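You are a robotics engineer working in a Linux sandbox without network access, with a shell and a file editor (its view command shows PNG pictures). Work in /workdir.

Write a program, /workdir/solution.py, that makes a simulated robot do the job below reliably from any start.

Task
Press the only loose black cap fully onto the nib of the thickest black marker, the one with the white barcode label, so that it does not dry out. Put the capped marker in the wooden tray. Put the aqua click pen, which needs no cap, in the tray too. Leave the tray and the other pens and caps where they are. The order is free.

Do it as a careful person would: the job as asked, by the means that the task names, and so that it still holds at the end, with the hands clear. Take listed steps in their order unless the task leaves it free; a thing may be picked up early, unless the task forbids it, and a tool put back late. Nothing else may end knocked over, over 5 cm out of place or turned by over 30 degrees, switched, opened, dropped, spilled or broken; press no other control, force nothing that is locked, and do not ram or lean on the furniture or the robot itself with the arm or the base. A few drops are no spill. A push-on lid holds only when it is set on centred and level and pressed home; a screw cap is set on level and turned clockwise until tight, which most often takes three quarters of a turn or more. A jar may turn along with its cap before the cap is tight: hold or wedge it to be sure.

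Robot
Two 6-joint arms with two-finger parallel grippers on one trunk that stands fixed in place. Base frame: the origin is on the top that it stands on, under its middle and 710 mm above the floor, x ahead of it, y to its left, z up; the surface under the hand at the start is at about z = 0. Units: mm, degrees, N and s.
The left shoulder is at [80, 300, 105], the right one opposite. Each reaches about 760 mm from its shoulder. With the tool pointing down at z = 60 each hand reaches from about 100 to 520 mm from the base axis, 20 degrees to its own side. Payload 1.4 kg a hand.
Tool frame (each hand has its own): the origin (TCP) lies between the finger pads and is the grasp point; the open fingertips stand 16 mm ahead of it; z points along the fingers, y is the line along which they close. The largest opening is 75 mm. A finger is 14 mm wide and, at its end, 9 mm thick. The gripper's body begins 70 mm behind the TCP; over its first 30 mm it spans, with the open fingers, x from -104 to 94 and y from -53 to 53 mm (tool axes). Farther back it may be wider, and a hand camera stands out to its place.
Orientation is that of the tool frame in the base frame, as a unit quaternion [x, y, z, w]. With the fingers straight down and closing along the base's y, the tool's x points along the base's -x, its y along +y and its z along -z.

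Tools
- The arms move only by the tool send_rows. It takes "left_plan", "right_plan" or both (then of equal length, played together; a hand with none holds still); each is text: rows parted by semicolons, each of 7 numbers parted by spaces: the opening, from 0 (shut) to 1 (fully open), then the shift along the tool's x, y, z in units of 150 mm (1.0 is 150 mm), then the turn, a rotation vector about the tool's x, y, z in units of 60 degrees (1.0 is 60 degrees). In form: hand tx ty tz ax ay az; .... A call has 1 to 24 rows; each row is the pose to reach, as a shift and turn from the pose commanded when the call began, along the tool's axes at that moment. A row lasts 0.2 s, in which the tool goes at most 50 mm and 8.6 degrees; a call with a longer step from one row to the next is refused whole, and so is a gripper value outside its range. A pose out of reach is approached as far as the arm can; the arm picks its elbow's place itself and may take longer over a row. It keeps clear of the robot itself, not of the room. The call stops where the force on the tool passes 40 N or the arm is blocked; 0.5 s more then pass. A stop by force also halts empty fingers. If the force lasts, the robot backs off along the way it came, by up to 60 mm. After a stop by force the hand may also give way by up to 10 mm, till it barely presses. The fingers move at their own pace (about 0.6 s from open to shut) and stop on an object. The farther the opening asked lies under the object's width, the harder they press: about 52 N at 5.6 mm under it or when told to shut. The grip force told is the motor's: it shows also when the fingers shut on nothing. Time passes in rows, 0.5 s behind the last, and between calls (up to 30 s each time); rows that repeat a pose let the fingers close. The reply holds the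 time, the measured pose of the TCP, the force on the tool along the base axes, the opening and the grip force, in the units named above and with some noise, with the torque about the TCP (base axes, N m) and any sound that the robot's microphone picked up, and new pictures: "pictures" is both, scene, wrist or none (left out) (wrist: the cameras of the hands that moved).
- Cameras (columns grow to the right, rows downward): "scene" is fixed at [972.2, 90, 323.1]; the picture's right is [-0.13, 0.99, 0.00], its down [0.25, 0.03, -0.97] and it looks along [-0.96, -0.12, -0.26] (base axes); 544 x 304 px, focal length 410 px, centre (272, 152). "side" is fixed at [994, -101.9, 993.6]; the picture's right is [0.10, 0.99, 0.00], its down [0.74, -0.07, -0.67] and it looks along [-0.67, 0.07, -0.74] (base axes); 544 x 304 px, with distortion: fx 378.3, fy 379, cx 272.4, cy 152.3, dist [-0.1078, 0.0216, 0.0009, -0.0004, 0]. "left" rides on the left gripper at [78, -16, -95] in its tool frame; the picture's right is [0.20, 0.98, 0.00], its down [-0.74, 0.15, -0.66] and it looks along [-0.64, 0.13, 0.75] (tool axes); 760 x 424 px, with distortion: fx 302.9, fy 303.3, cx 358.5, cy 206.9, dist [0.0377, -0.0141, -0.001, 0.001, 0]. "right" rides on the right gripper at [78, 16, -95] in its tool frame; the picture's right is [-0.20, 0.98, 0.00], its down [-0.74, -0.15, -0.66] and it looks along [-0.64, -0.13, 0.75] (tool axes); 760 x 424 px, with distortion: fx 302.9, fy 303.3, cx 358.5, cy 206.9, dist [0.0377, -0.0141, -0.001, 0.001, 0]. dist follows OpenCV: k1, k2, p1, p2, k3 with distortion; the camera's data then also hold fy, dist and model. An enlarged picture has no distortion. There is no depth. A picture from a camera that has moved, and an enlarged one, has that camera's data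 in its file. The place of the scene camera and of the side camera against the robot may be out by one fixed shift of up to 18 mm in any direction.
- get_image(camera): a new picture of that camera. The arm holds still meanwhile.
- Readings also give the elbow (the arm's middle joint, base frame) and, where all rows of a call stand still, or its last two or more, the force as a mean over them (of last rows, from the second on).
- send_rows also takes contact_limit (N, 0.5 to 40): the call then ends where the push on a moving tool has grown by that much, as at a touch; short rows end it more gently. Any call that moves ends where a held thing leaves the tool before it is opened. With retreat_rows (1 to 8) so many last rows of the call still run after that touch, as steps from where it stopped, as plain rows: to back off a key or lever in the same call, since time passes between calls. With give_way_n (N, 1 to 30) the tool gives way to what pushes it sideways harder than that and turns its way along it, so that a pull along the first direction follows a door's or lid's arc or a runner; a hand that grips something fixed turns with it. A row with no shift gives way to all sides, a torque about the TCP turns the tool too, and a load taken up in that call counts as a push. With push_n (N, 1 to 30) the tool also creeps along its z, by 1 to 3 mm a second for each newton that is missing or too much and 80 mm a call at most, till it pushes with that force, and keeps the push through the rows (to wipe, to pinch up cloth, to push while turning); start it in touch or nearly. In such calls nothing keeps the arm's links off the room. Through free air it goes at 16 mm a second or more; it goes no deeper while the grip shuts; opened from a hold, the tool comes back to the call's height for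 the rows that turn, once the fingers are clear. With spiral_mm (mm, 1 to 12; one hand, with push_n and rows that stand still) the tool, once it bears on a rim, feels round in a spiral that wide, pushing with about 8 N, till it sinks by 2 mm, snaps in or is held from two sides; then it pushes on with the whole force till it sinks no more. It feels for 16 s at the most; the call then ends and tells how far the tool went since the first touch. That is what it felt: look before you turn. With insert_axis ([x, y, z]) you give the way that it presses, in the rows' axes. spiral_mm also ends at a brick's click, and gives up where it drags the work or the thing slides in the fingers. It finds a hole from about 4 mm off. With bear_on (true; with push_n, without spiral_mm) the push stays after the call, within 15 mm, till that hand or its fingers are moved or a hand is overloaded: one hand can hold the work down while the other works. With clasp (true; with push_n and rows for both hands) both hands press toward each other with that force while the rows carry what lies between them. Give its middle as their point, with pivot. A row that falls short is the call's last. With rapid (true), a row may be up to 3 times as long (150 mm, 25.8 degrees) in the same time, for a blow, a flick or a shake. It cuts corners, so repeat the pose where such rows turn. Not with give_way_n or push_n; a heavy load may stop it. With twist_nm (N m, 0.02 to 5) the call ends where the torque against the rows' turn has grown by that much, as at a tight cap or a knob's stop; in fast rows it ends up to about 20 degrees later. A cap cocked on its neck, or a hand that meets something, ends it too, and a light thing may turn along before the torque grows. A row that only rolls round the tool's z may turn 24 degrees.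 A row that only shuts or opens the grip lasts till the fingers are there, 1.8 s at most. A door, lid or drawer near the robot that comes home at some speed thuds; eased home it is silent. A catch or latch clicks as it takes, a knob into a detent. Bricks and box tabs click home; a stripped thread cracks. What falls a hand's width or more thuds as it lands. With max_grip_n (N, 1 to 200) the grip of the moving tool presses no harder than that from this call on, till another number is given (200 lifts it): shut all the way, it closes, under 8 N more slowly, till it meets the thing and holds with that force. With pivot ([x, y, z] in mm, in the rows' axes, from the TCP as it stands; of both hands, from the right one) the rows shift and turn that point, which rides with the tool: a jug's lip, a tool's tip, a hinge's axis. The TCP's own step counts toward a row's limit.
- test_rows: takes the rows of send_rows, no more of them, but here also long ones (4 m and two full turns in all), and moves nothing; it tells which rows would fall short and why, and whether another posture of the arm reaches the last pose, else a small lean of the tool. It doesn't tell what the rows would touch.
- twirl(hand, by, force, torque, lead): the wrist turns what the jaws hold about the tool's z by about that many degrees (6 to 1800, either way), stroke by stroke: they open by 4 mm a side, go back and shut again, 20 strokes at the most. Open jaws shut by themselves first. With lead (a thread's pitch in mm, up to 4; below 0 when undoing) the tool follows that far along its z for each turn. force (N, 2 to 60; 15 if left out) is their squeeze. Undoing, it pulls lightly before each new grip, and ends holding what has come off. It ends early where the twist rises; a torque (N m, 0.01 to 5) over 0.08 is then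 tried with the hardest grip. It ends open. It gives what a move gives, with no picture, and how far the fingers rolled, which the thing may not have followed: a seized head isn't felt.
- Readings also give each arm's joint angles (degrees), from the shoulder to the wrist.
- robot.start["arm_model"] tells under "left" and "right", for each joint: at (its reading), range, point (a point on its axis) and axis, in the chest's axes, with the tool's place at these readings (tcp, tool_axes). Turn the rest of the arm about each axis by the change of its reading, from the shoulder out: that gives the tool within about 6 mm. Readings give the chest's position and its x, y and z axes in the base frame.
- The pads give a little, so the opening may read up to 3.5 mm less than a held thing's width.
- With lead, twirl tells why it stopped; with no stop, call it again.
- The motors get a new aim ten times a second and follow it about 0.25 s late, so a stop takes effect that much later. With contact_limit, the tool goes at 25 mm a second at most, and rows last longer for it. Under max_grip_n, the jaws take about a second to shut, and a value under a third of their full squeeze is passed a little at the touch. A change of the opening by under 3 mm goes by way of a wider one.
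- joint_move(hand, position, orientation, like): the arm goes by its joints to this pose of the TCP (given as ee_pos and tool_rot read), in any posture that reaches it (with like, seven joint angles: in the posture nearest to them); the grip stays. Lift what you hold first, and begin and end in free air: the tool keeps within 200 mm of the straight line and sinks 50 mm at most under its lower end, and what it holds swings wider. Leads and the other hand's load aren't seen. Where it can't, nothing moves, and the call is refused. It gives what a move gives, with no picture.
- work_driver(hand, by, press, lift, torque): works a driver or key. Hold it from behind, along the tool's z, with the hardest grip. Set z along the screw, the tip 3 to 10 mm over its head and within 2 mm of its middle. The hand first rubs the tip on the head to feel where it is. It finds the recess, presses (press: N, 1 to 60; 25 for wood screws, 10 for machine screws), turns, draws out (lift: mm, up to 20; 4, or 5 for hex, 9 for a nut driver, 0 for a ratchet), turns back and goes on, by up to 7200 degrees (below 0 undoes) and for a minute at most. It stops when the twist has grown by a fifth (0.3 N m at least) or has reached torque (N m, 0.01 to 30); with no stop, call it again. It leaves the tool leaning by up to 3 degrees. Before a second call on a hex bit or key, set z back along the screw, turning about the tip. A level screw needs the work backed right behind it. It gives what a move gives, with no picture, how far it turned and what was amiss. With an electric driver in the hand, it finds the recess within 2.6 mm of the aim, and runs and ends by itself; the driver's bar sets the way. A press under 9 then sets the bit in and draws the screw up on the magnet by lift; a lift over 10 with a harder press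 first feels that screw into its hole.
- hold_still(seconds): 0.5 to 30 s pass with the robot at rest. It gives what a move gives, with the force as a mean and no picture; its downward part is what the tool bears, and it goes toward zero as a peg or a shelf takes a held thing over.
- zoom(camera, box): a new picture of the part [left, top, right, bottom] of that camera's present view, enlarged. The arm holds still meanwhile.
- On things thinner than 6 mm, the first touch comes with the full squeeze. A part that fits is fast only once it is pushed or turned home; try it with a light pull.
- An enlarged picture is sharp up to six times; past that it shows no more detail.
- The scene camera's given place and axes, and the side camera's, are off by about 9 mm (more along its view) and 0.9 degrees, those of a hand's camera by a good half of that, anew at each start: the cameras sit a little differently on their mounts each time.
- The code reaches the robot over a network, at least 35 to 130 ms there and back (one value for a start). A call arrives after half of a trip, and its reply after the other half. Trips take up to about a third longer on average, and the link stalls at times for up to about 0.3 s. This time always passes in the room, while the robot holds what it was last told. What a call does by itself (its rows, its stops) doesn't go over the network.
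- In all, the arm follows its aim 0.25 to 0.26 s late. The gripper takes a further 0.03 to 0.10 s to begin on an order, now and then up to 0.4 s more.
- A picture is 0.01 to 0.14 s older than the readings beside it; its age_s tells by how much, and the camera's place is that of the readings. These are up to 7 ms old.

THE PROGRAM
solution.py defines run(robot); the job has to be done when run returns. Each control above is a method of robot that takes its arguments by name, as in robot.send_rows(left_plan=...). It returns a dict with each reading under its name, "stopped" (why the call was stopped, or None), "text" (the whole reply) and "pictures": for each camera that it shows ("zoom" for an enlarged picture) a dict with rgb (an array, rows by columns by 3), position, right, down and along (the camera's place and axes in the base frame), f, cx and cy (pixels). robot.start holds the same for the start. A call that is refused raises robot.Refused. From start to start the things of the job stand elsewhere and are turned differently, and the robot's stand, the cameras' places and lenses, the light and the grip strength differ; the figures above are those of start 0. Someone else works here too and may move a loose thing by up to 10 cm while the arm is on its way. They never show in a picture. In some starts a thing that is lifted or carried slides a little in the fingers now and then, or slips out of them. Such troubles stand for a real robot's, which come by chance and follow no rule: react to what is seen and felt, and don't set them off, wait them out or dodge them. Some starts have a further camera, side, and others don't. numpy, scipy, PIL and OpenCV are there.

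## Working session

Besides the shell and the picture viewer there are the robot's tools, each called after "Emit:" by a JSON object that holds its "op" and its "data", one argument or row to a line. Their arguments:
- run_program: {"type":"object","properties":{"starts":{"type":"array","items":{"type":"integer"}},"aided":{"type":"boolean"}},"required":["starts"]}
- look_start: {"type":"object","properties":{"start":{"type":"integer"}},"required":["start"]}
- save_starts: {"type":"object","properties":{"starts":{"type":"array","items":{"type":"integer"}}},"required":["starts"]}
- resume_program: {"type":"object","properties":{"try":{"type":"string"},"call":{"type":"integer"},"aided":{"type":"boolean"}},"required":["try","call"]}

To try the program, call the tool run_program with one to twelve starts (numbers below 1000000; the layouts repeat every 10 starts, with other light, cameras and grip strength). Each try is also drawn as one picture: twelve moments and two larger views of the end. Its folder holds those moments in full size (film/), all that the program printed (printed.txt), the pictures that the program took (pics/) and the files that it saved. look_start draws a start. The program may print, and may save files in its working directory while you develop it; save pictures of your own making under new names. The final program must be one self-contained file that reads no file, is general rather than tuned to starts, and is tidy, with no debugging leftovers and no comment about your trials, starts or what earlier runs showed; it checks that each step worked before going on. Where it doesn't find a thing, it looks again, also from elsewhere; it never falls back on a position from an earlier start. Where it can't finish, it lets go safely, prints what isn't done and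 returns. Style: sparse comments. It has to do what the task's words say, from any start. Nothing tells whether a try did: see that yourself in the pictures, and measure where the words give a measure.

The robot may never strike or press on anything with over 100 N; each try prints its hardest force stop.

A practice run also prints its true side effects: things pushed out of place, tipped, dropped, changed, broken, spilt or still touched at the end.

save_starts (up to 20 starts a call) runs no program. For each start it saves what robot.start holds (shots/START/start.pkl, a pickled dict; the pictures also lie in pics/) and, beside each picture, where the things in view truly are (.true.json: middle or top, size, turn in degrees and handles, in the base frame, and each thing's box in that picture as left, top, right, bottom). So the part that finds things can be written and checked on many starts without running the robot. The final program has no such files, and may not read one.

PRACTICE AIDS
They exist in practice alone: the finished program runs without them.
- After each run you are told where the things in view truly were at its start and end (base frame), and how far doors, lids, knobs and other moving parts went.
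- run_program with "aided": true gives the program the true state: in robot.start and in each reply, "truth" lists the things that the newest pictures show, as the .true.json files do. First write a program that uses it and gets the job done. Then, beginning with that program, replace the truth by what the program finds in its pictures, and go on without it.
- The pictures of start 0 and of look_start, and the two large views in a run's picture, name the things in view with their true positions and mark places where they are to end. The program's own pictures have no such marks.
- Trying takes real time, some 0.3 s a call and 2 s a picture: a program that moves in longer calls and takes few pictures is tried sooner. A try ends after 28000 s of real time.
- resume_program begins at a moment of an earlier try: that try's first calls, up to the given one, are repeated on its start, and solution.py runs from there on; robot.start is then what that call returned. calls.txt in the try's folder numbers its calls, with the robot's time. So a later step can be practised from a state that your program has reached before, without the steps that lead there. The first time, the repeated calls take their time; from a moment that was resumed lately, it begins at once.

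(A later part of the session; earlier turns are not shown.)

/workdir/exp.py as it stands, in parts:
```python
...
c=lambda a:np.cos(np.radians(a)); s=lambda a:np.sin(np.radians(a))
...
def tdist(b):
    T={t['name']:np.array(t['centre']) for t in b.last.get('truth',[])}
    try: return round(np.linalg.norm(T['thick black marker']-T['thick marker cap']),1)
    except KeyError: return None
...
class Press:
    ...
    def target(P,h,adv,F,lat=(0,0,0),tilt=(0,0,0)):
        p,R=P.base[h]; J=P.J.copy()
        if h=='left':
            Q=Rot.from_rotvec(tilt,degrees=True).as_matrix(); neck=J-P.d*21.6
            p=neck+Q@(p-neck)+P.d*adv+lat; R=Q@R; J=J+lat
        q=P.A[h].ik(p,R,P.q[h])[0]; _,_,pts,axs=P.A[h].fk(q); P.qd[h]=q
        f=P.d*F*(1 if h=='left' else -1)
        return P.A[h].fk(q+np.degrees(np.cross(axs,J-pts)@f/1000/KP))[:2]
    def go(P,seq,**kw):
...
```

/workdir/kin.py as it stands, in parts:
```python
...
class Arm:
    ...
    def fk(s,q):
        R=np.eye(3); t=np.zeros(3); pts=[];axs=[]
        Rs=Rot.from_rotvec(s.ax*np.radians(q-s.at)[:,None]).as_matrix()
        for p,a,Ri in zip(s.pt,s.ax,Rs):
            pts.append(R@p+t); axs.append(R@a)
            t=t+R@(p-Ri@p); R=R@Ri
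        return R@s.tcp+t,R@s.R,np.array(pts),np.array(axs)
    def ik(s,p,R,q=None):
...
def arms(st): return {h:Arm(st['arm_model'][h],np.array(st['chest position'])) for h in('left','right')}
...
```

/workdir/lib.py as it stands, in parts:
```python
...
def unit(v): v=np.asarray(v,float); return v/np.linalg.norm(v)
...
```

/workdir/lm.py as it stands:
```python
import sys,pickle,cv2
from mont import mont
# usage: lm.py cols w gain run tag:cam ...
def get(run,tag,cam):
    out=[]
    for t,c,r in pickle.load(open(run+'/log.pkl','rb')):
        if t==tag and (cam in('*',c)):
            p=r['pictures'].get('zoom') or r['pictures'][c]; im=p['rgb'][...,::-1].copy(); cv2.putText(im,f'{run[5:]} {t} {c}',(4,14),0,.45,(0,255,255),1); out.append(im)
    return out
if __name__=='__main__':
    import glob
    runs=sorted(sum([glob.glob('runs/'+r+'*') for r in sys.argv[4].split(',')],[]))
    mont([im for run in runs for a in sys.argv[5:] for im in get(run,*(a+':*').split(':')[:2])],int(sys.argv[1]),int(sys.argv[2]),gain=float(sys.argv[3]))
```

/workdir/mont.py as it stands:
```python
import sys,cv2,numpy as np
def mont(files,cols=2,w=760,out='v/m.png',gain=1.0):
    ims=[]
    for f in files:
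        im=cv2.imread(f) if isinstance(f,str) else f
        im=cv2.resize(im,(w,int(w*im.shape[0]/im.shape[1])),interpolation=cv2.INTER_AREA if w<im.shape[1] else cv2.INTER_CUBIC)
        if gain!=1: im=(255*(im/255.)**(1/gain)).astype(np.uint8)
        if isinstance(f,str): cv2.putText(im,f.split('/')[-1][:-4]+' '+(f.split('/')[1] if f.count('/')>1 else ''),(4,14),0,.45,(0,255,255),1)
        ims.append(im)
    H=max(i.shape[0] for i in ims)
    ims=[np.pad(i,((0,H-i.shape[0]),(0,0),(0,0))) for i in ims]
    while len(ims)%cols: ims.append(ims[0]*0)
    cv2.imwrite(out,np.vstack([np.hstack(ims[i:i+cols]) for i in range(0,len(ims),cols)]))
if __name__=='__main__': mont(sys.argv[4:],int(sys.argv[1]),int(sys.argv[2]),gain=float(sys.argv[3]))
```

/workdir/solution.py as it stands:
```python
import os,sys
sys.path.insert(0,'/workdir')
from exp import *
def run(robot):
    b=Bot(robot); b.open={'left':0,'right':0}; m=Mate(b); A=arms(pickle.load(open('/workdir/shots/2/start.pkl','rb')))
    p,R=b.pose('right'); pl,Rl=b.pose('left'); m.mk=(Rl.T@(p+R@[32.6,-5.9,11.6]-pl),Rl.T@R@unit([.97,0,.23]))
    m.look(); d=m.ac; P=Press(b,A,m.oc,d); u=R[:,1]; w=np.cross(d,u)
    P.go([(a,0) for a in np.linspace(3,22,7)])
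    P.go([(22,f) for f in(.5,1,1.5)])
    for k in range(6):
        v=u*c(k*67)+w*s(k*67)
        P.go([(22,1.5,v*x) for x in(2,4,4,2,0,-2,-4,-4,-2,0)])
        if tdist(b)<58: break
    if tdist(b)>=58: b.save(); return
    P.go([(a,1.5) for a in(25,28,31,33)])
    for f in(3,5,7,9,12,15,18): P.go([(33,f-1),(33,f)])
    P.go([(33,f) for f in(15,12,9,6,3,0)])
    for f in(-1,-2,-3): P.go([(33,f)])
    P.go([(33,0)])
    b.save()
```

View /workdir/v/m.png

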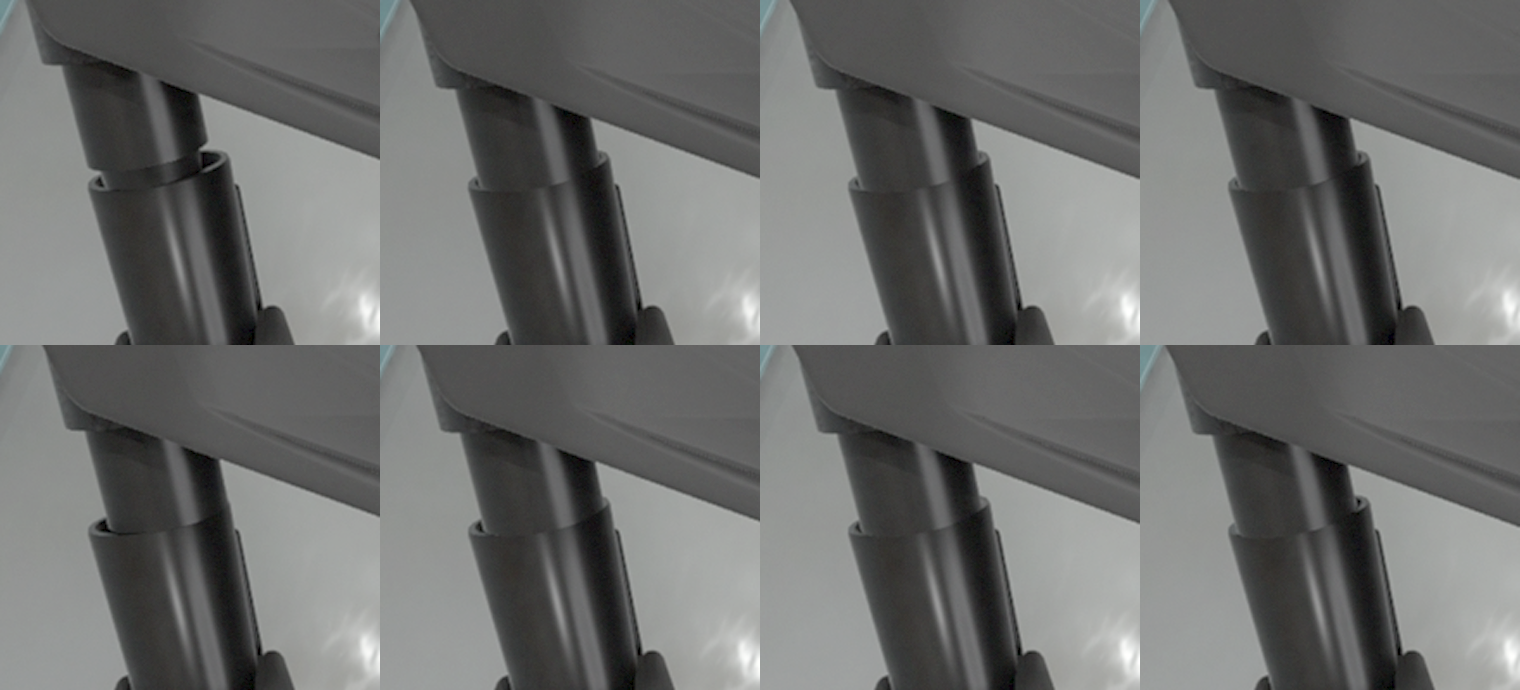

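```bash
cd /workdir; python3 - <<'EOF'
s=open('solution.py').read()
a=s.index("    P.go([(22,f)"); b=s.index("    if tdist(b)>=58")
s=s[:a]+"""    t=u*4
    P.go([(22,f,0,t*f/1.5) for f in(.5,1,1.5)])
    for k,amp in enumerate((4,6,8,10,12)):
        P.go([(22,1.5,(u*c(x)+w*s(x))*amp*min(1,x/90,(480-x)/90),t) for x in range(30,481,30)])
        if tdist(b)<58: break
"""+s[b:]
open('solution.py','w').write(s)
EOF
```

```text
(no output)
```

Emit:
{"op": "resume_program", "data": {
  "try": "runs/006_start2",
  "call": 35,
  "aided": true
}}

```text
start 2: the program ran to its end; ended at 62 s after 35 calls; force stops 0; side effects: big marker is still touched; big marker/cap is still touched; picture: runs/009_start2/film.png
truly, at the start (base frame, mm): thick black marker middle [180.0, 169.0, 8.0], turned -180.0 degrees; wooden pen tray middle [260.0, -250.0, 12.0], turned -73.0 degrees; aqua click pen middle [460.0, 64.0, 5.0], turned -160.0 degrees; black brush pen middle [373.0, 284.0, 5.0], turned -98.0 degrees; black double marker middle [367.0, 272.0, 5.0], turned -99.0 degrees; pen holder middle [477.0, 376.0, 51.0], turned -83.0 degrees; peach gel pen middle [346.0, 265.0, 5.0], turned -99.0 degrees; black sign pen middle [357.0, 239.0, 5.0], turned -99.0 degrees; grey twin-tip pen middle [337.0, 256.0, 4.0], turned -100.0 degrees; olive gel pen middle [333.0, 329.0, 4.0], turned -94.0 degrees; long double marker cap middle [302.0, 283.0, 6.0], turned 81.0 degrees; grey rollerball pen middle [334.0, 365.0, 5.0], turned -92.0 degrees; phone stand middle [452.0, -423.0, 37.0], turned -114.0 degrees; white gel pen cap middle [340.0, 156.0, 4.0], turned -90.0 degrees; frosted gel pen middle [300.0, 181.0, 4.0], turned -97.0 degrees; charcoal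 pencil guard middle [369.0, 143.0, 4.0], turned -88.0 degrees
truly, at the end (base frame, mm): thick black marker middle [269.0, 60.0, 110.0], turned -111.0 degrees; wooden pen tray middle [260.0, -250.0, 12.0], turned -73.0 degrees; aqua click pen middle [460.0, 64.0, 5.0], turned -160.0 degrees; thick marker cap middle [484.0, -25.0, 197.0], turned 63.0 degrees; black twin marker middle [322.0, 82.0, 4.0], turned -90.0 degrees; black gel pen middle [298.0, 92.0, 4.0], turned -90.0 degrees; clipped twin-tip pen cap middle [313.0, 22.0, 5.0], turned -158.0 degrees; blue gel pen middle [290.0, 114.0, 9.0], turned -89.0 degrees; rollerball cap middle [304.0, 8.0, 5.0], turned 12.0 degrees; black fine liner middle [321.0, 101.0, 4.0], turned -90.0 degrees; dark sketching pencil middle [319.0, 109.0, 4.0], turned -90.0 degrees; grey twin marker middle [324.0, 126.0, 11.0], turned -88.0 degrees; peach gel pen cap middle [357.0, 44.0, 5.0], turned -170.0 degrees; black gel pen cap middle [355.0, 92.0, 5.0], turned -90.0 degrees; long black twin marker cap middle [362.0, 81.0, 4.0], turned -90.0 degrees; red twin marker middle [323.0, 132.0, 5.0], turned -88.0 degrees
truly, parts that move: pen tip slides from 0 (shut) to 4 (open) mm: 0 at the start, 0 to 0 on the way, 0 at the end
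5  1.39] ang [ 0.08 -0.32 -0.35] q 0.91 0.72 cap [29.45 -5.45 10.53] FL [4.0, -0.3, 0.7] FR [0.8, 0.3, 0.9] 15.1 14.1
adv 22 F 0.0 L 20.5 R -0.6 Fm -6.1 1.4 62.1 [ 0.  -0.2  0.5 -0.1  0.1  0.1] [0. 0. 0. 0. 0. 0.] 14.1  
adv 22 F 1.5 L 22.3 R -3.2 Fm 2.3 -0.3 60.1 [-0.1 -0.   0.1 -0.2  0.3  0.2] [ 0.3  0.1  0.4 -0.3 -0.1  0.3] 14.1  
adv 22 F 1.5 L 22.3 R -2.9 Fm -2.2 0.8 60.3 [-0.2 -0.2  0.2 -0.2  0.6  0.3] [ 0.3  0.1  0.3 -0.4 -0.1  0.6] 14.1  
adv 22 F 1.5 L 26.3 R -5.8 Fm 1.2 -0.6 53.2 [-0.1 -0.3  0.1 -1.3  0.8  0.5] [ 0.4  0.1  0.2  0.  -1.   0.9] 14.1  
adv 33 F 1.5 L 31.7 R -3.8 Fm -6.5 1.9 49.4 [-0.1 -0.2  0.3  0.2  0.9  0.9] [ 0.3  0.1  0.2  0.  -0.3  0.8] 14.1  
adv 33 F 3.0 L 33.0 R -4.7 Fm -11.4 3.0 50.3 [-0.3 -0.  -0.4  0.8  0.9  0.3] [ 0.5  0.   0.6 -0.6 -0.2  0.9] 14.1  
adv 33 F 5.0 L 33.8 R -6.5 Fm -10.9 6.7 49.4 [-0.4  0.2 -0.8  1.2  1.1  0.3] [ 0.8  0.   0.8 -1.1 -0.1  0.9] 14.0  
adv 33 F 7.0 L 34.0 R -9.6 Fm -13.4 13.5 48.1 [-0.4 -0.  -0.7  1.2  1.6  0.1] [ 1.1  0.2  1.  -1.4 -0.3  1. ] 14.0  ['heard: snap']
adv 33 F 9.0 L 34.6 R -11.1 Fm -18.7 15.6 48.6 [-0.6 -0.1 -1.   1.6  1.7 -0.1] [ 1.3  0.4  0.9 -1.4 -0.4  1.2] 14.0  
adv 33 F 12.0 L 34.0 R -15.0 Fm -19.5 20.4 48.1 [-0.8 -0.2 -1.3  2.2  2.  -0.1] [ 1.8  0.5  1.2 -2.1 -0.5  1.7] 14.0  
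adv 33 F 15.0 L 32.4 R -19.5 Fm -29.2 22.9 48.7 [-1.  -0.3 -1.8  3.6  2.5  0. ] [ 2.4  0.6  1.5 -2.6 -0.6  2.7] 14.0  
adv 33 F 18.0 L 20.5 R -12.2 Fm 3.4 0.6 50.9 [-1.2 -0.1 -2.2  7.5  3.6 -1. ] [ 2.6  0.5  1.7 -4.9  1.3  3.2] 14.1 stopped in row 2 (left hand): the arm was blocked (hand on the other arm); the commanded pose is now the measured one ['heard: pop', 'stops so far: 1', 'stopped in row 2 (left hand): the arm was blocked (hand on the other arm); the commanded pose is now the measured one']
adv 33 F 0.0 L -72.3 R 76.8 Fm 3.5 -1.3 237.3 [ 0.2 -1.4  5.  23.8  1.  -0.8] [ -1.6  -2.8   0.7 -15.5  11.4  -0.3] 14.1  ['stops so far: 1']
adv 33 F -1.0 L -78.1 R 82.8 Fm -2.1 1.8 249.6 [ 0.3 -1.5  5.3 25.3  0.9 -0.8] [ -1.8  -3.2   1.1 -17.   12.2  -0.4] 14.1  ['stops so far: 1']
adv 33 F -2.0 L -83.8 R 88.4 Fm -2.6 -0.5 260.6 [ 0.3 -1.5  5.8 26.3  0.5 -0.9] [ -2.3  -3.3   1.  -17.6  12.4  -0.6] 14.1  ['stops so far: 1']
adv 33 F -3.0 L -88.4 R 95.1 Fm 3.4 0.2 273.1 [ 0.5 -1.6  6.3 27.1  0.6 -0.8] [ -2.4  -3.6   0.7 -18.2  13.3  -0.7] 14.1  ['stops so far: 1']
adv 33 F 0.0 L -74.0 R 81.5 Fm 3.9 0.3 247.0 [ 0.2 -1.5  5.3 24.   0.5 -0.5] [ -1.6  -3.3   0.9 -16.5  12.1  -0.8] 14.1  ['stops so far: 1']
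```

```bash
cd /workdir; python3 - <<'EOF'
from lm import *
ims=get('runs/009_start2','m','*'); mont([im[130:400,220:520] for im in [ims[i] for i in (3,4,5,7,8,9,11,12)]],4,380,gain=1.8)
from lib import *
from kin import *
EOF
tail -42 runs/009_start2/calls.txt | head -26 | tr '\n' ';'
```

```text
29 31.2 s zoom;30 32.4 s send_rows;31 32.4 s zoom;32 33.6 s send_rows;33 33.7 s zoom;34 35.0 s send_rows;35 35.0 s zoom;36 35.2 s zoom;37 37.8 s send_rows;38 37.9 s zoom;39 39.1 s send_rows;40 39.1 s zoom;41 43.0 s send_rows;42 43.0 s zoom;43 46.9 s send_rows;44 46.9 s zoom;45 48.4 s send_rows;46 48.4 s zoom;47 49.5 s send_rows;48 49.5 s zoom;49 50.5 s send_rows;50 50.6 s zoom;51 51.6 s send_rows;52 51.7 s zoom;53 52.7 s send_rows;54 52.8 s zoom;
```

View /workdir/v/m.png

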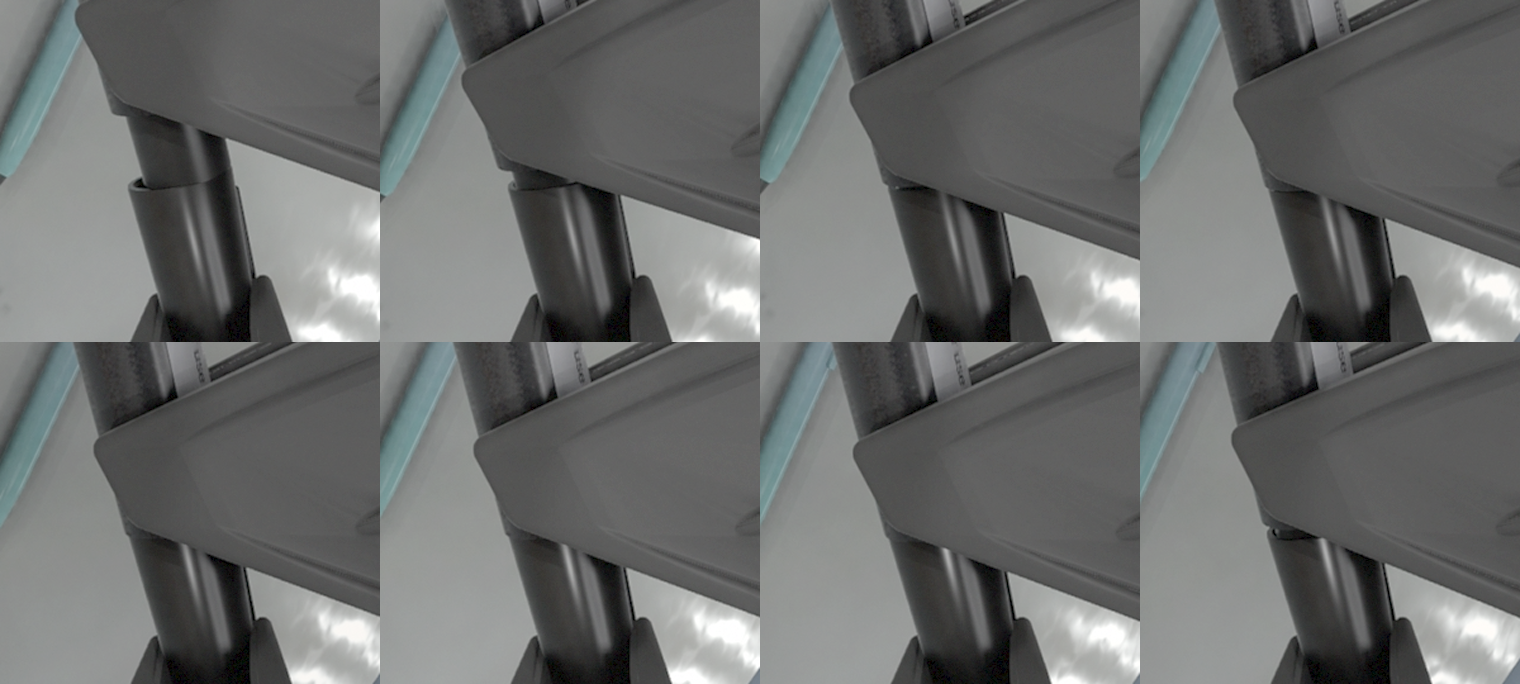

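```bash
cd /workdir; cat > s9.py <<'EOF'
from exp import *
A=arms(pickle.load(open('shots/2/start.pkl','rb')))
L=[r for t,c_,r in pickle.load(open('runs/009_start2/log.pkl','rb'))]
class B: pass
b=B(); b.last=L[0]; p=np.array(L[0]['right_ee_pos']); R=Rot.from_quat(L[0]['right_tool_rot']).as_matrix()
P=Press(b,A,p+R@[29.45,-5.45,10.5],R@unit([-.97,-.01,-.23]))
for h in A:
    D=[];T=[]
    for r,F in zip(L[5:12],(1.5,3,5,7,9,12,15)):
        pc,Rc=P.target(h,33,F); qc=A[h].ik(pc,Rc,P.q[h])[0]; q=np.array(r[h+'_joint angles'])[A[h].k]; p,_,pts,axs=A[h].fk(q)
        T.append(np.cross(axs,p-pts)@np.array(r[h+'_wrist_force'])/1000+axs@np.array(r[h+'_torque'])); D.append(np.radians(q-qc))
    D=np.array(D);T=np.array(T); print(h,[np.polyfit(D[:,j],T[:,j],1).round(1).tolist() for j in range(6)],np.degrees(D[-1]),T[-1])
EOF
python3 s9.py
```

```text
left [[-78.0, 0.8], [218.0, 1.0], [262.4, 1.8], [11.9, 0.9], [25.1, -0.2], [11.3, -0.2]] [ 0.07  0.86  1.54 21.55  1.02 -1.08] [ 1.49  5.75 10.55  5.88  0.31 -0.39]
right [[286.5, -0.2], [424.7, 0.0], [271.8, -1.1], [14.3, 0.4], [12.7, -0.1], [12.3, -0.1]] [ -1.89  -0.59  -1.13 -14.39   9.7    2.16] [-9.63 -4.72 -6.09 -2.92  2.04  0.32]
```

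```bash
cd /workdir && ls && cat lib.py kin.py vis.py
```

```text
__pycache__
exp.py
kin.py
lib.py
lm.py
mont.py
pics
runs
s1.py
s2.py
s3.py
s4.py
s5.py
s6.py
s7.py
s8.py
s9.py
shots
solution.py
start0
v
vis.py
import numpy as np, cv2, pickle, os
from scipy.spatial.transform import Rotation as Rot
np.set_printoptions(precision=2, suppress=True, linewidth=160)
def unit(v): v=np.asarray(v,float); return v/np.linalg.norm(v)
def down(az,tilt=0):
    x=np.array([np.cos(np.radians(az)),np.sin(np.radians(az)),0]); z=np.array([0,0,-1.]); R=np.column_stack([x,np.cross(z,x),z])
    return R@Rot.from_euler('y',tilt,degrees=True).as_matrix()
class Bot:
    def __init__(s,robot):
        s.r=robot; s.last=dict(robot.start); s.open={h:min(1,robot.start[h+'_finger_gap']/75) for h in('left','right')}; s.log=[]
    def up(s,r):
        s.last.update({k:v for k,v in r.items() if k!='pictures'}); return r
    def pose(s,h): return np.array(s.last[h+'_ee_pos'],float),Rot.from_quat(s.last[h+'_tool_rot']).as_matrix()
    def move(s,goals,step=35,turn=7,hold=0,**kw):
        d={}
        for h,(p,R) in goals.items():
            p0,R0=s.pose(h)
            if p is None: p=p0
            if R is None: R=R0
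            d[h]=(R0.T@(np.asarray(p)-p0),Rot.from_matrix(R0.T@R).as_rotvec(degrees=True))
        n=int(max(max(np.ceil(np.linalg.norm(t)/step),np.ceil(np.linalg.norm(a)/turn),1) for t,a in d.values()))
        if n+hold>24:
            mid={}
            for h,(t,a) in d.items():
                p0,R0=s.pose(h); mid[h]=(p0+R0@t/2,R0@Rot.from_rotvec(a/2,degrees=True).as_matrix())
            s.move(mid,step,turn,**kw); return s.move(goals,step,turn,hold,**kw)
        plans={h+'_plan':'; '.join(' '.join('%.5f'%v for v in [s.open[h],*(t*min(1,i/n)/150),*(a*min(1,i/n)/60)]) for i in range(1,n+1+hold)) for h,(t,a) in d.items()}
        r=s.up(s.r.send_rows(**plans,**kw))
        if r['stopped']: print('STOP',r['stopped'])
        return r
    def grip(s,h,o,**kw):
        s.open[h]=o
        return s.up(s.r.send_rows(**{h+'_plan':'%.4f 0 0 0 0 0 0'%o},**kw))
    def show(s,h,tag=''):
        L=s.last; print(tag,h,'t',L['t'],L[h+'_ee_pos'],'F',L[h+'_wrist_force'],'gap',L[h+'_finger_gap'],L[h+'_grip_force'],'q',L[h+'_joint angles'])
    def pic(s,c,box=None,tag=None):
        r=s.up(s.r.get_image(camera=c) if box is None else s.r.zoom(camera=c,box=[int(v) for v in box]))
        p=r['pictures'][c if box is None else 'zoom']
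        s.log.append((tag,c,{**s.last,**r}))
        return p
    def save(s): pickle.dump(s.log,open('log.pkl','wb'))
def project(p,X):
    X=np.atleast_2d(X)-p['position']; c=np.stack([X@p['right'],X@p['down'],X@p['along']],-1)
    K=np.array([[p['f'],0,p['cx']],[0,p.get('fy',p['f']),p['cy']],[0,0,1.]])
    return cv2.projectPoints(c,np.zeros(3),np.zeros(3),K,np.array(p.get('dist',np.zeros(5)),float))[0][:,0]
import numpy as np, pickle
from scipy.spatial.transform import Rotation as Rot
from scipy.optimize import least_squares
from lib import unit, down
class Arm:
    def __init__(s,m,chest=(0,0,105)):
        k=[i for i in range(7) if np.linalg.norm(m['axis'][i])>0.5]; s.k=k
        s.at=np.array(m['at'])[k]; s.rng=np.array(m['range'])[k]; s.pt=np.array(m['point'])[k]+chest; s.ax=np.array([unit(m['axis'][i]) for i in k])
        s.tcp=np.array(m['tcp'])+chest; s.R=Rot.from_matrix(np.array(m['tool_axes']).T).as_matrix()
    def fk(s,q):
        R=np.eye(3); t=np.zeros(3); pts=[];axs=[]
        Rs=Rot.from_rotvec(s.ax*np.radians(q-s.at)[:,None]).as_matrix()
        for p,a,Ri in zip(s.pt,s.ax,Rs):
            pts.append(R@p+t); axs.append(R@a)
            t=t+R@(p-Ri@p); R=R@Ri
        return R@s.tcp+t,R@s.R,np.array(pts),np.array(axs)
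    def ik(s,p,R,q=None):
        if q is None:
            q=s.at.copy(); w=p-R[:,2]*165-R[:,0]*44-s.pt[0]; q[0]=np.degrees(np.arctan2(w[1],w[0]))*s.ax[0,2]
        q=q.copy()
        for i in range(60):
            p1,R1,pts,axs=s.fk(q)
            e=np.r_[p-p1,200*Rot.from_matrix(R@R1.T).as_rotvec()]
            if np.linalg.norm(e)<0.3: break
            J=np.vstack([np.cross(axs,p1-pts).T,200*axs.T])
            dq=np.degrees(np.linalg.solve(J.T@J+100*np.eye(6),J.T@e))
            q=np.clip(q+dq*min(1,25/np.abs(dq).max()),s.rng[:,0],s.rng[:,1])
        return q,np.linalg.norm(e),np.min(np.minimum(q-s.rng[:,0],s.rng[:,1]-q))
def arms(st): return {h:Arm(st['arm_model'][h],np.array(st['chest position'])) for h in('left','right')}
def frame(d,up,dt):
    "tool rotation that takes tool direction dt (in xz plane) to d, with the body towards up"
    d=unit(d); u=unit(up-d*(d@up)); dt=unit(dt)
    ut=np.array([0,0,-1.]); ut=unit(ut-dt*(dt@ut))
    return np.column_stack([d,u,np.cross(d,u)])@np.column_stack([dt,ut,np.cross(dt,ut)]).T
if __name__=='__main__':
    A=arms(pickle.load(open('shots/0/start.pkl','rb')))
    print(A['left'].fk(np.array([29.8,-1.6,107.5,74.3,89.7,-.5]))[0],A['right'].fk(np.array([49.5,16.5,91.2,72.4,89.7,14.3]))[0])
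    up=np.array([0,0,1.]); c=lambda a:np.cos(np.radians(a)); s=lambda a:np.sin(np.radians(a))
    for name,h,ps,d in [('cap','right',[(201,-61),(151,-61),(201,-111),(201,-11)],[1,0,0]),('marker','left',[(180,165),(130,165),(180,215),(180,115)],[0,-1,0])]:
        for sg in(1,-1):
            for th in(0,15,30):
                out=[]
                for p in ps:
                    q,e,m=A[h].ik(np.array([*p,12.]),frame(d,up,[sg*c(th),0,s(th)]))
                    out.append('%5.1f/%4.0f'%(e,m))
                print(name,sg,th,out,q.round())
def travel(b,A,goals,**kw):
    Q={}
    for h,(p,R) in goals.items():
        q0=np.array(b.last[h+'_joint angles'])[A[h].k]; q1,e,m=A[h].ik(np.asarray(p,float),R)
        if e>2: print('IK fail',h,e,q1)
        Q[h]=(q0,q1)
    n=1
    while True:
        path={h:[A[h].fk(q0+(q1-q0)*i/n)[:2] for i in range(n+1)] for h,(q0,q1) in Q.items()}
        w=max(max(np.linalg.norm(P[i+1][0]-P[i][0])/38,np.degrees(Rot.from_matrix(P[i][1].T@P[i+1][1]).magnitude())/7) for P in path.values() for i in range(n))
        if w<=1: break
        n=max(n+1,int(n*w))
    for i in range(1,n+1,20):
        plans={}
        for h,P in path.items():
            p0,R0=P[i-1]
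            plans[h+'_plan']='; '.join(' '.join('%.5f'%v for v in [b.open[h],*(R0.T@(p-p0)/150),*(Rot.from_matrix(R0.T@R).as_rotvec(degrees=True)/60)]) for p,R in P[i:i+20])
        r=b.up(b.r.send_rows(**plans,**kw))
        if r['stopped']: print('STOP',r['stopped'])
    return r
import cv2
import numpy as np
from scipy.ndimage import map_coordinates
from lib import unit

MARKER = np.array([(0, .9), (11.3, 3.55), (11.3, 4.5), (18.4, 5.3), (18.4, 6.36), (29.3, 6.36), (29.3, 8), (121, 8), (122, 7.2)])
CAP = np.array([(0, 7.3), (32, 6.9), (32, 6.2), (37, 6.2), (38, 5.4)])

def across(a):
    u = unit(np.cross(a, np.eye(3)[np.argmin(np.abs(a))]))
    return u, np.cross(a, u)

class View:
    def __init__(self, pic, shift=0.0):
        self.rgb = np.asarray(pic['rgb'])
        self.pos = np.asarray(pic['position'], float) + shift
        self.axes = np.array([pic['right'], pic['down'], pic['along']], float)
        self.f = np.array([pic['f'], pic.get('fy', pic['f'])], float)
        self.c = np.array([pic['cx'], pic['cy']], float)
        self.dist = np.array(pic.get('dist', np.zeros(5)), float)
        self.grey = self.rgb.astype(np.float32).mean(2)
        self.valid = np.ones(self.grey.shape, bool)

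    def project(self, X):
        c = (np.asarray(X, float) - self.pos) @ self.axes.T
        xy = c[..., :2] / np.maximum(c[..., 2:], 1.0)
        x, y = xy[..., 0], xy[..., 1]
        k1, k2, p1, p2, k3 = self.dist
        r2 = np.minimum(x * x + y * y, 2.5)
        gain = 1 + r2 * (k1 + r2 * (k2 + r2 * k3))
        xy = np.stack([x * gain + 2 * p1 * x * y + p2 * (r2 + 2 * x * x), y * gain + p1 * (r2 + 2 * y * y) + 2 * p2 * x * y], -1)
        return xy * self.f + self.c

    def ray(self, uv):
        K = np.array([[self.f[0], 0, self.c[0]], [0, self.f[1], self.c[1]], [0, 0, 1]])
        xy = cv2.undistortPoints(np.array(uv, float).reshape(1, 1, 2), K, self.dist)[0, 0]
        return unit(np.r_[xy, 1] @ self.axes)

    def sees(self, uv, margin=2):
        h, w = self.grey.shape
        u, v = np.round(uv[..., 0]).astype(int), np.round(uv[..., 1]).astype(int)
        inside = (u >= margin) & (u < w - margin) & (v >= margin) & (v < h - margin)
        return inside & self.valid[np.clip(v, 0, h - 1), np.clip(u, 0, w - 1)]

def sample(image, uv):
    return map_coordinates(image, [uv[..., 1], uv[..., 0]], order=1, mode='nearest')

def outline(view, profile, o, a, step=1.0):
    """Silhouette of a turned body: points, their stations, pixels and outward normals."""
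    to_cam = view.pos - o
    u = unit(to_cam - a * (a @ to_cam)); n = np.cross(a, u); D = to_cam @ u
    X, T, S = [], [], []
    for (s0, r0), (s1, r1) in zip(profile[:-1], profile[1:]):
        if s1 - s0 < 2: continue
        s = np.arange(s0 + .5 * step, s1 - .3, step); k = (r1 - r0) / (s1 - s0); r = r0 + k * (s - s0)
        cos = np.clip((r + k * (to_cam @ a - s)) / D, -1, 1)
        for side in (1, -1):
            m = np.outer(cos, u) + side * np.outer(np.sqrt(1 - cos ** 2), n)
            X.append(o + np.outer(s, a) + r[:, None] * m); T.append(a + k * m); S.append(s)
    count = 32 if step >= 1 else 64
    t = np.linspace(0, 2 * np.pi, count, endpoint=False)
    circle = np.outer(np.cos(t), u) + np.outer(np.sin(t), n)
    rings = [o + s * a + r * circle for s, r in profile]
    for (s, r), ring in zip(profile, rings):
        every = 1 if r > 4 else 4
        X.append(ring[::every]); T.append(np.cross(a, circle)[::every]); S.append(np.full(count // every, s))
    X, T, S = np.vstack(X), np.vstack(T), np.concatenate(S)
    uv = view.project(X)
    d = view.project(X + .05 * T) - uv
    N = np.stack([d[:, 1], -d[:, 0]], 1) / (np.linalg.norm(d, axis=1, keepdims=True) + 1e-12)
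    N *= np.sign(np.sum(N * (uv - view.project(o + np.outer(S, a))), 1))[:, None]
    px = view.f[0] / np.linalg.norm(o + a * profile[-1, 0] / 2 - view.pos)
    keep = np.ones(len(X), bool)
    probe = uv + N * .35 * px
    flat = [view.project(ring).astype(np.float32) for ring in rings]
    for i in range(len(flat) - 1):
        hull = cv2.convexHull(np.vstack(flat[i:i + 2]), clockwise=False)[:, 0]
        edge = np.roll(hull, -1, 0) - hull
        rel = probe[:, None] - hull
        keep &= ~(edge[:, 0] * rel[..., 1] - edge[:, 1] * rel[..., 0] >= 0).all(1)
    return X[keep], S[keep], uv[keep], N[keep]

def find_edges(view, uv, N, reach):
    """Offset along N of the best dark-to-light step, and its contrast."""
    t = np.arange(-np.ceil(reach) - 3, np.ceil(reach) + 3.1, .5)
    side = np.stack([N[:, 1], -N[:, 0]], 1)[:, None]
    line = uv[:, None] + t[:, None] * N[:, None]
    I = sum(sample(view.grey, line + k * side) for k in (-1, 0, 1)) / 3
    ratio = np.log((I[:, 8:] + 15) / (I[:, :-8] + 15))
    slope = I[:, 6:-2] - I[:, 2:-6]
    t = t[4:-4]
    peak = (slope >= np.roll(slope, 1, 1)) & (slope >= np.roll(slope, -1, 1))
    peak[:, [0, -1]] = False
    k = np.clip(np.argmax(ratio * peak * np.exp(-.5 * (t / reach) ** 2), 1), 1, len(t) - 2)
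    i = np.arange(len(k))
    l, m, r = slope[i, k - 1], slope[i, k], slope[i, k + 1]
    return t[k] + .25 * np.clip((r - l) / np.maximum(2 * m - l - r, 1e-6), -1, 1), (ratio * peak)[i, k]

def fit(view, profile, o, a, span=(-1, 999), sigma=(5, 5), reach=2.0, at=0.0, info=None, step=1.0):
    """Fit axis (o, a) to the silhouette; sigma: prior in mm (at station `at`) and degrees."""
    c, c0, a0 = o + at * a, o + at * a, a
    px = view.f[0] / np.linalg.norm(c - view.pos)
    prior = 1 / np.r_[np.full(3, sigma[0]), np.full(2, np.radians(sigma[1])), 1, 1] ** 2
    clip = np.zeros(2)
    for r in np.geomspace(max(reach * px, 2.5), 2.0, 8):
        X, S, uv, N = outline(view, profile, c - at * a, a, step)
        ok = (S >= span[0]) & (S <= span[1]) & view.sees(uv, 3)
        X, S, uv, N = X[ok], S[ok], uv[ok], N[ok]
        if len(X) < 12: return o, a0, 0.0
        lateral = (X - c) @ np.cross(a, view.pos - c)
        on_clip = np.stack([lateral > 0, lateral < 0], 1) * ((S > 2.6) & (S < 29.5) & (profile is CAP))[:, None]
        uv = uv + N * (on_clip @ clip)[:, None] * px
        e, contrast = find_edges(view, uv, N, r)
        basis = across(a)
        moves = [np.broadcast_to(v, X.shape) for v in np.eye(3)] + [np.cross(np.cross(a, b), X - c) for b in basis]
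        here = view.project(X)
        J = np.stack([np.sum((view.project(X + 1e-3 * m) - here) * N, 1) * 1e3 for m in moves] + list(on_clip.T * px), 1)
        back = np.r_[c0 - c, a0 @ basis[0], a0 @ basis[1], -clip]
        x = np.zeros(7); strong = np.clip((contrast - .15) / .35, 0, 1)
        for scale in np.geomspace(r, max(r / 6, .4), 5):
            w = strong / (1 + ((e - J @ x) / scale) ** 2) ** 2 / max(scale, .8) ** 2
            H = J.T @ (J * w[:, None]) + np.diag(prior)
            x = np.linalg.solve(H, J.T @ (w * e) + prior * back)
        c, a = c + x[:3], unit(a + x[3] * basis[0] + x[4] * basis[1])
        clip = np.clip(clip + x[5:], 0, 2.6)
        prior[5:] = 1
        if r < 3.5: prior[5 + np.argmin(clip)] = 1e4
    res = e - J @ x
    good = (np.abs(res) < max(1.0, .25 * px)) & (contrast > .25)
    if info is not None: info.update(uv=uv, N=N, e=e, good=good, S=S, res=res / px, cov=np.linalg.inv(H), basis=basis, clip=clip)
    return c - at * a, a, good.mean()

def slide(view, profile, o, a, span=(-1, 999), reach=12.0, turns=(-6, -3, 0, 3, 6), depths=(0,), at=0.0):
    """Coarse match: shift and turn the silhouette across the line of sight."""
    c = o + at * a; sight = unit(c - view.pos); px = view.f[0] / np.linalg.norm(c - view.pos)
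    g = cv2.GaussianBlur(np.log(view.grey + 15), (0, 0), max(.5 * px, .8))
    gain = max(.5 * px, .8) * 2.5 / 8
    gx, gy = (cv2.Sobel(g, cv2.CV_32F, *k) * gain * view.valid for k in ((1, 0), (0, 1)))
    pad = int(reach * px) + 2
    gx, gy = np.pad(gx, pad), np.pad(gy, pad)
    k = np.arange(-int(reach * px), int(reach * px) + 1, max(1, int(.6 * px)))
    du, dv = (m.ravel() for m in np.meshgrid(k, k))
    best = (-1, c, a)
    for depth in depths:
        for turn in turns:
            b = cv2.Rodrigues(sight * np.radians(turn))[0] @ a; cc = c + depth * sight
            X, S, uv, N = outline(view, profile, cc - at * b, b, 1.5)
            ok = (S >= span[0]) & (S <= span[1]) & view.sees(uv, 0)
            if ok.sum() < 10: continue
            u, v = np.round(uv[ok]).astype(int).T[..., None] + pad
            score = np.clip(gx[v + dv, u + du] * N[ok, :1] + gy[v + dv, u + du] * N[ok, 1:], -.3, .7).mean(0)
            i = np.argmax(score)
            if score[i] > best[0]:
                best = score[i], view.pos + view.ray(view.project(cc) + [du[i], dv[i]]) * np.linalg.norm(cc - view.pos), b
    return best[1] - at * best[2], best[2], best[0]

def draw(im, info):
    for p, n, e, g in zip(info['uv'], info['N'], info['e'], info['good']):
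        cv2.circle(im, tuple(np.round(p).astype(int)), 1, (0, 255, 0) if g else (0, 0, 255), -1)
    return im
```

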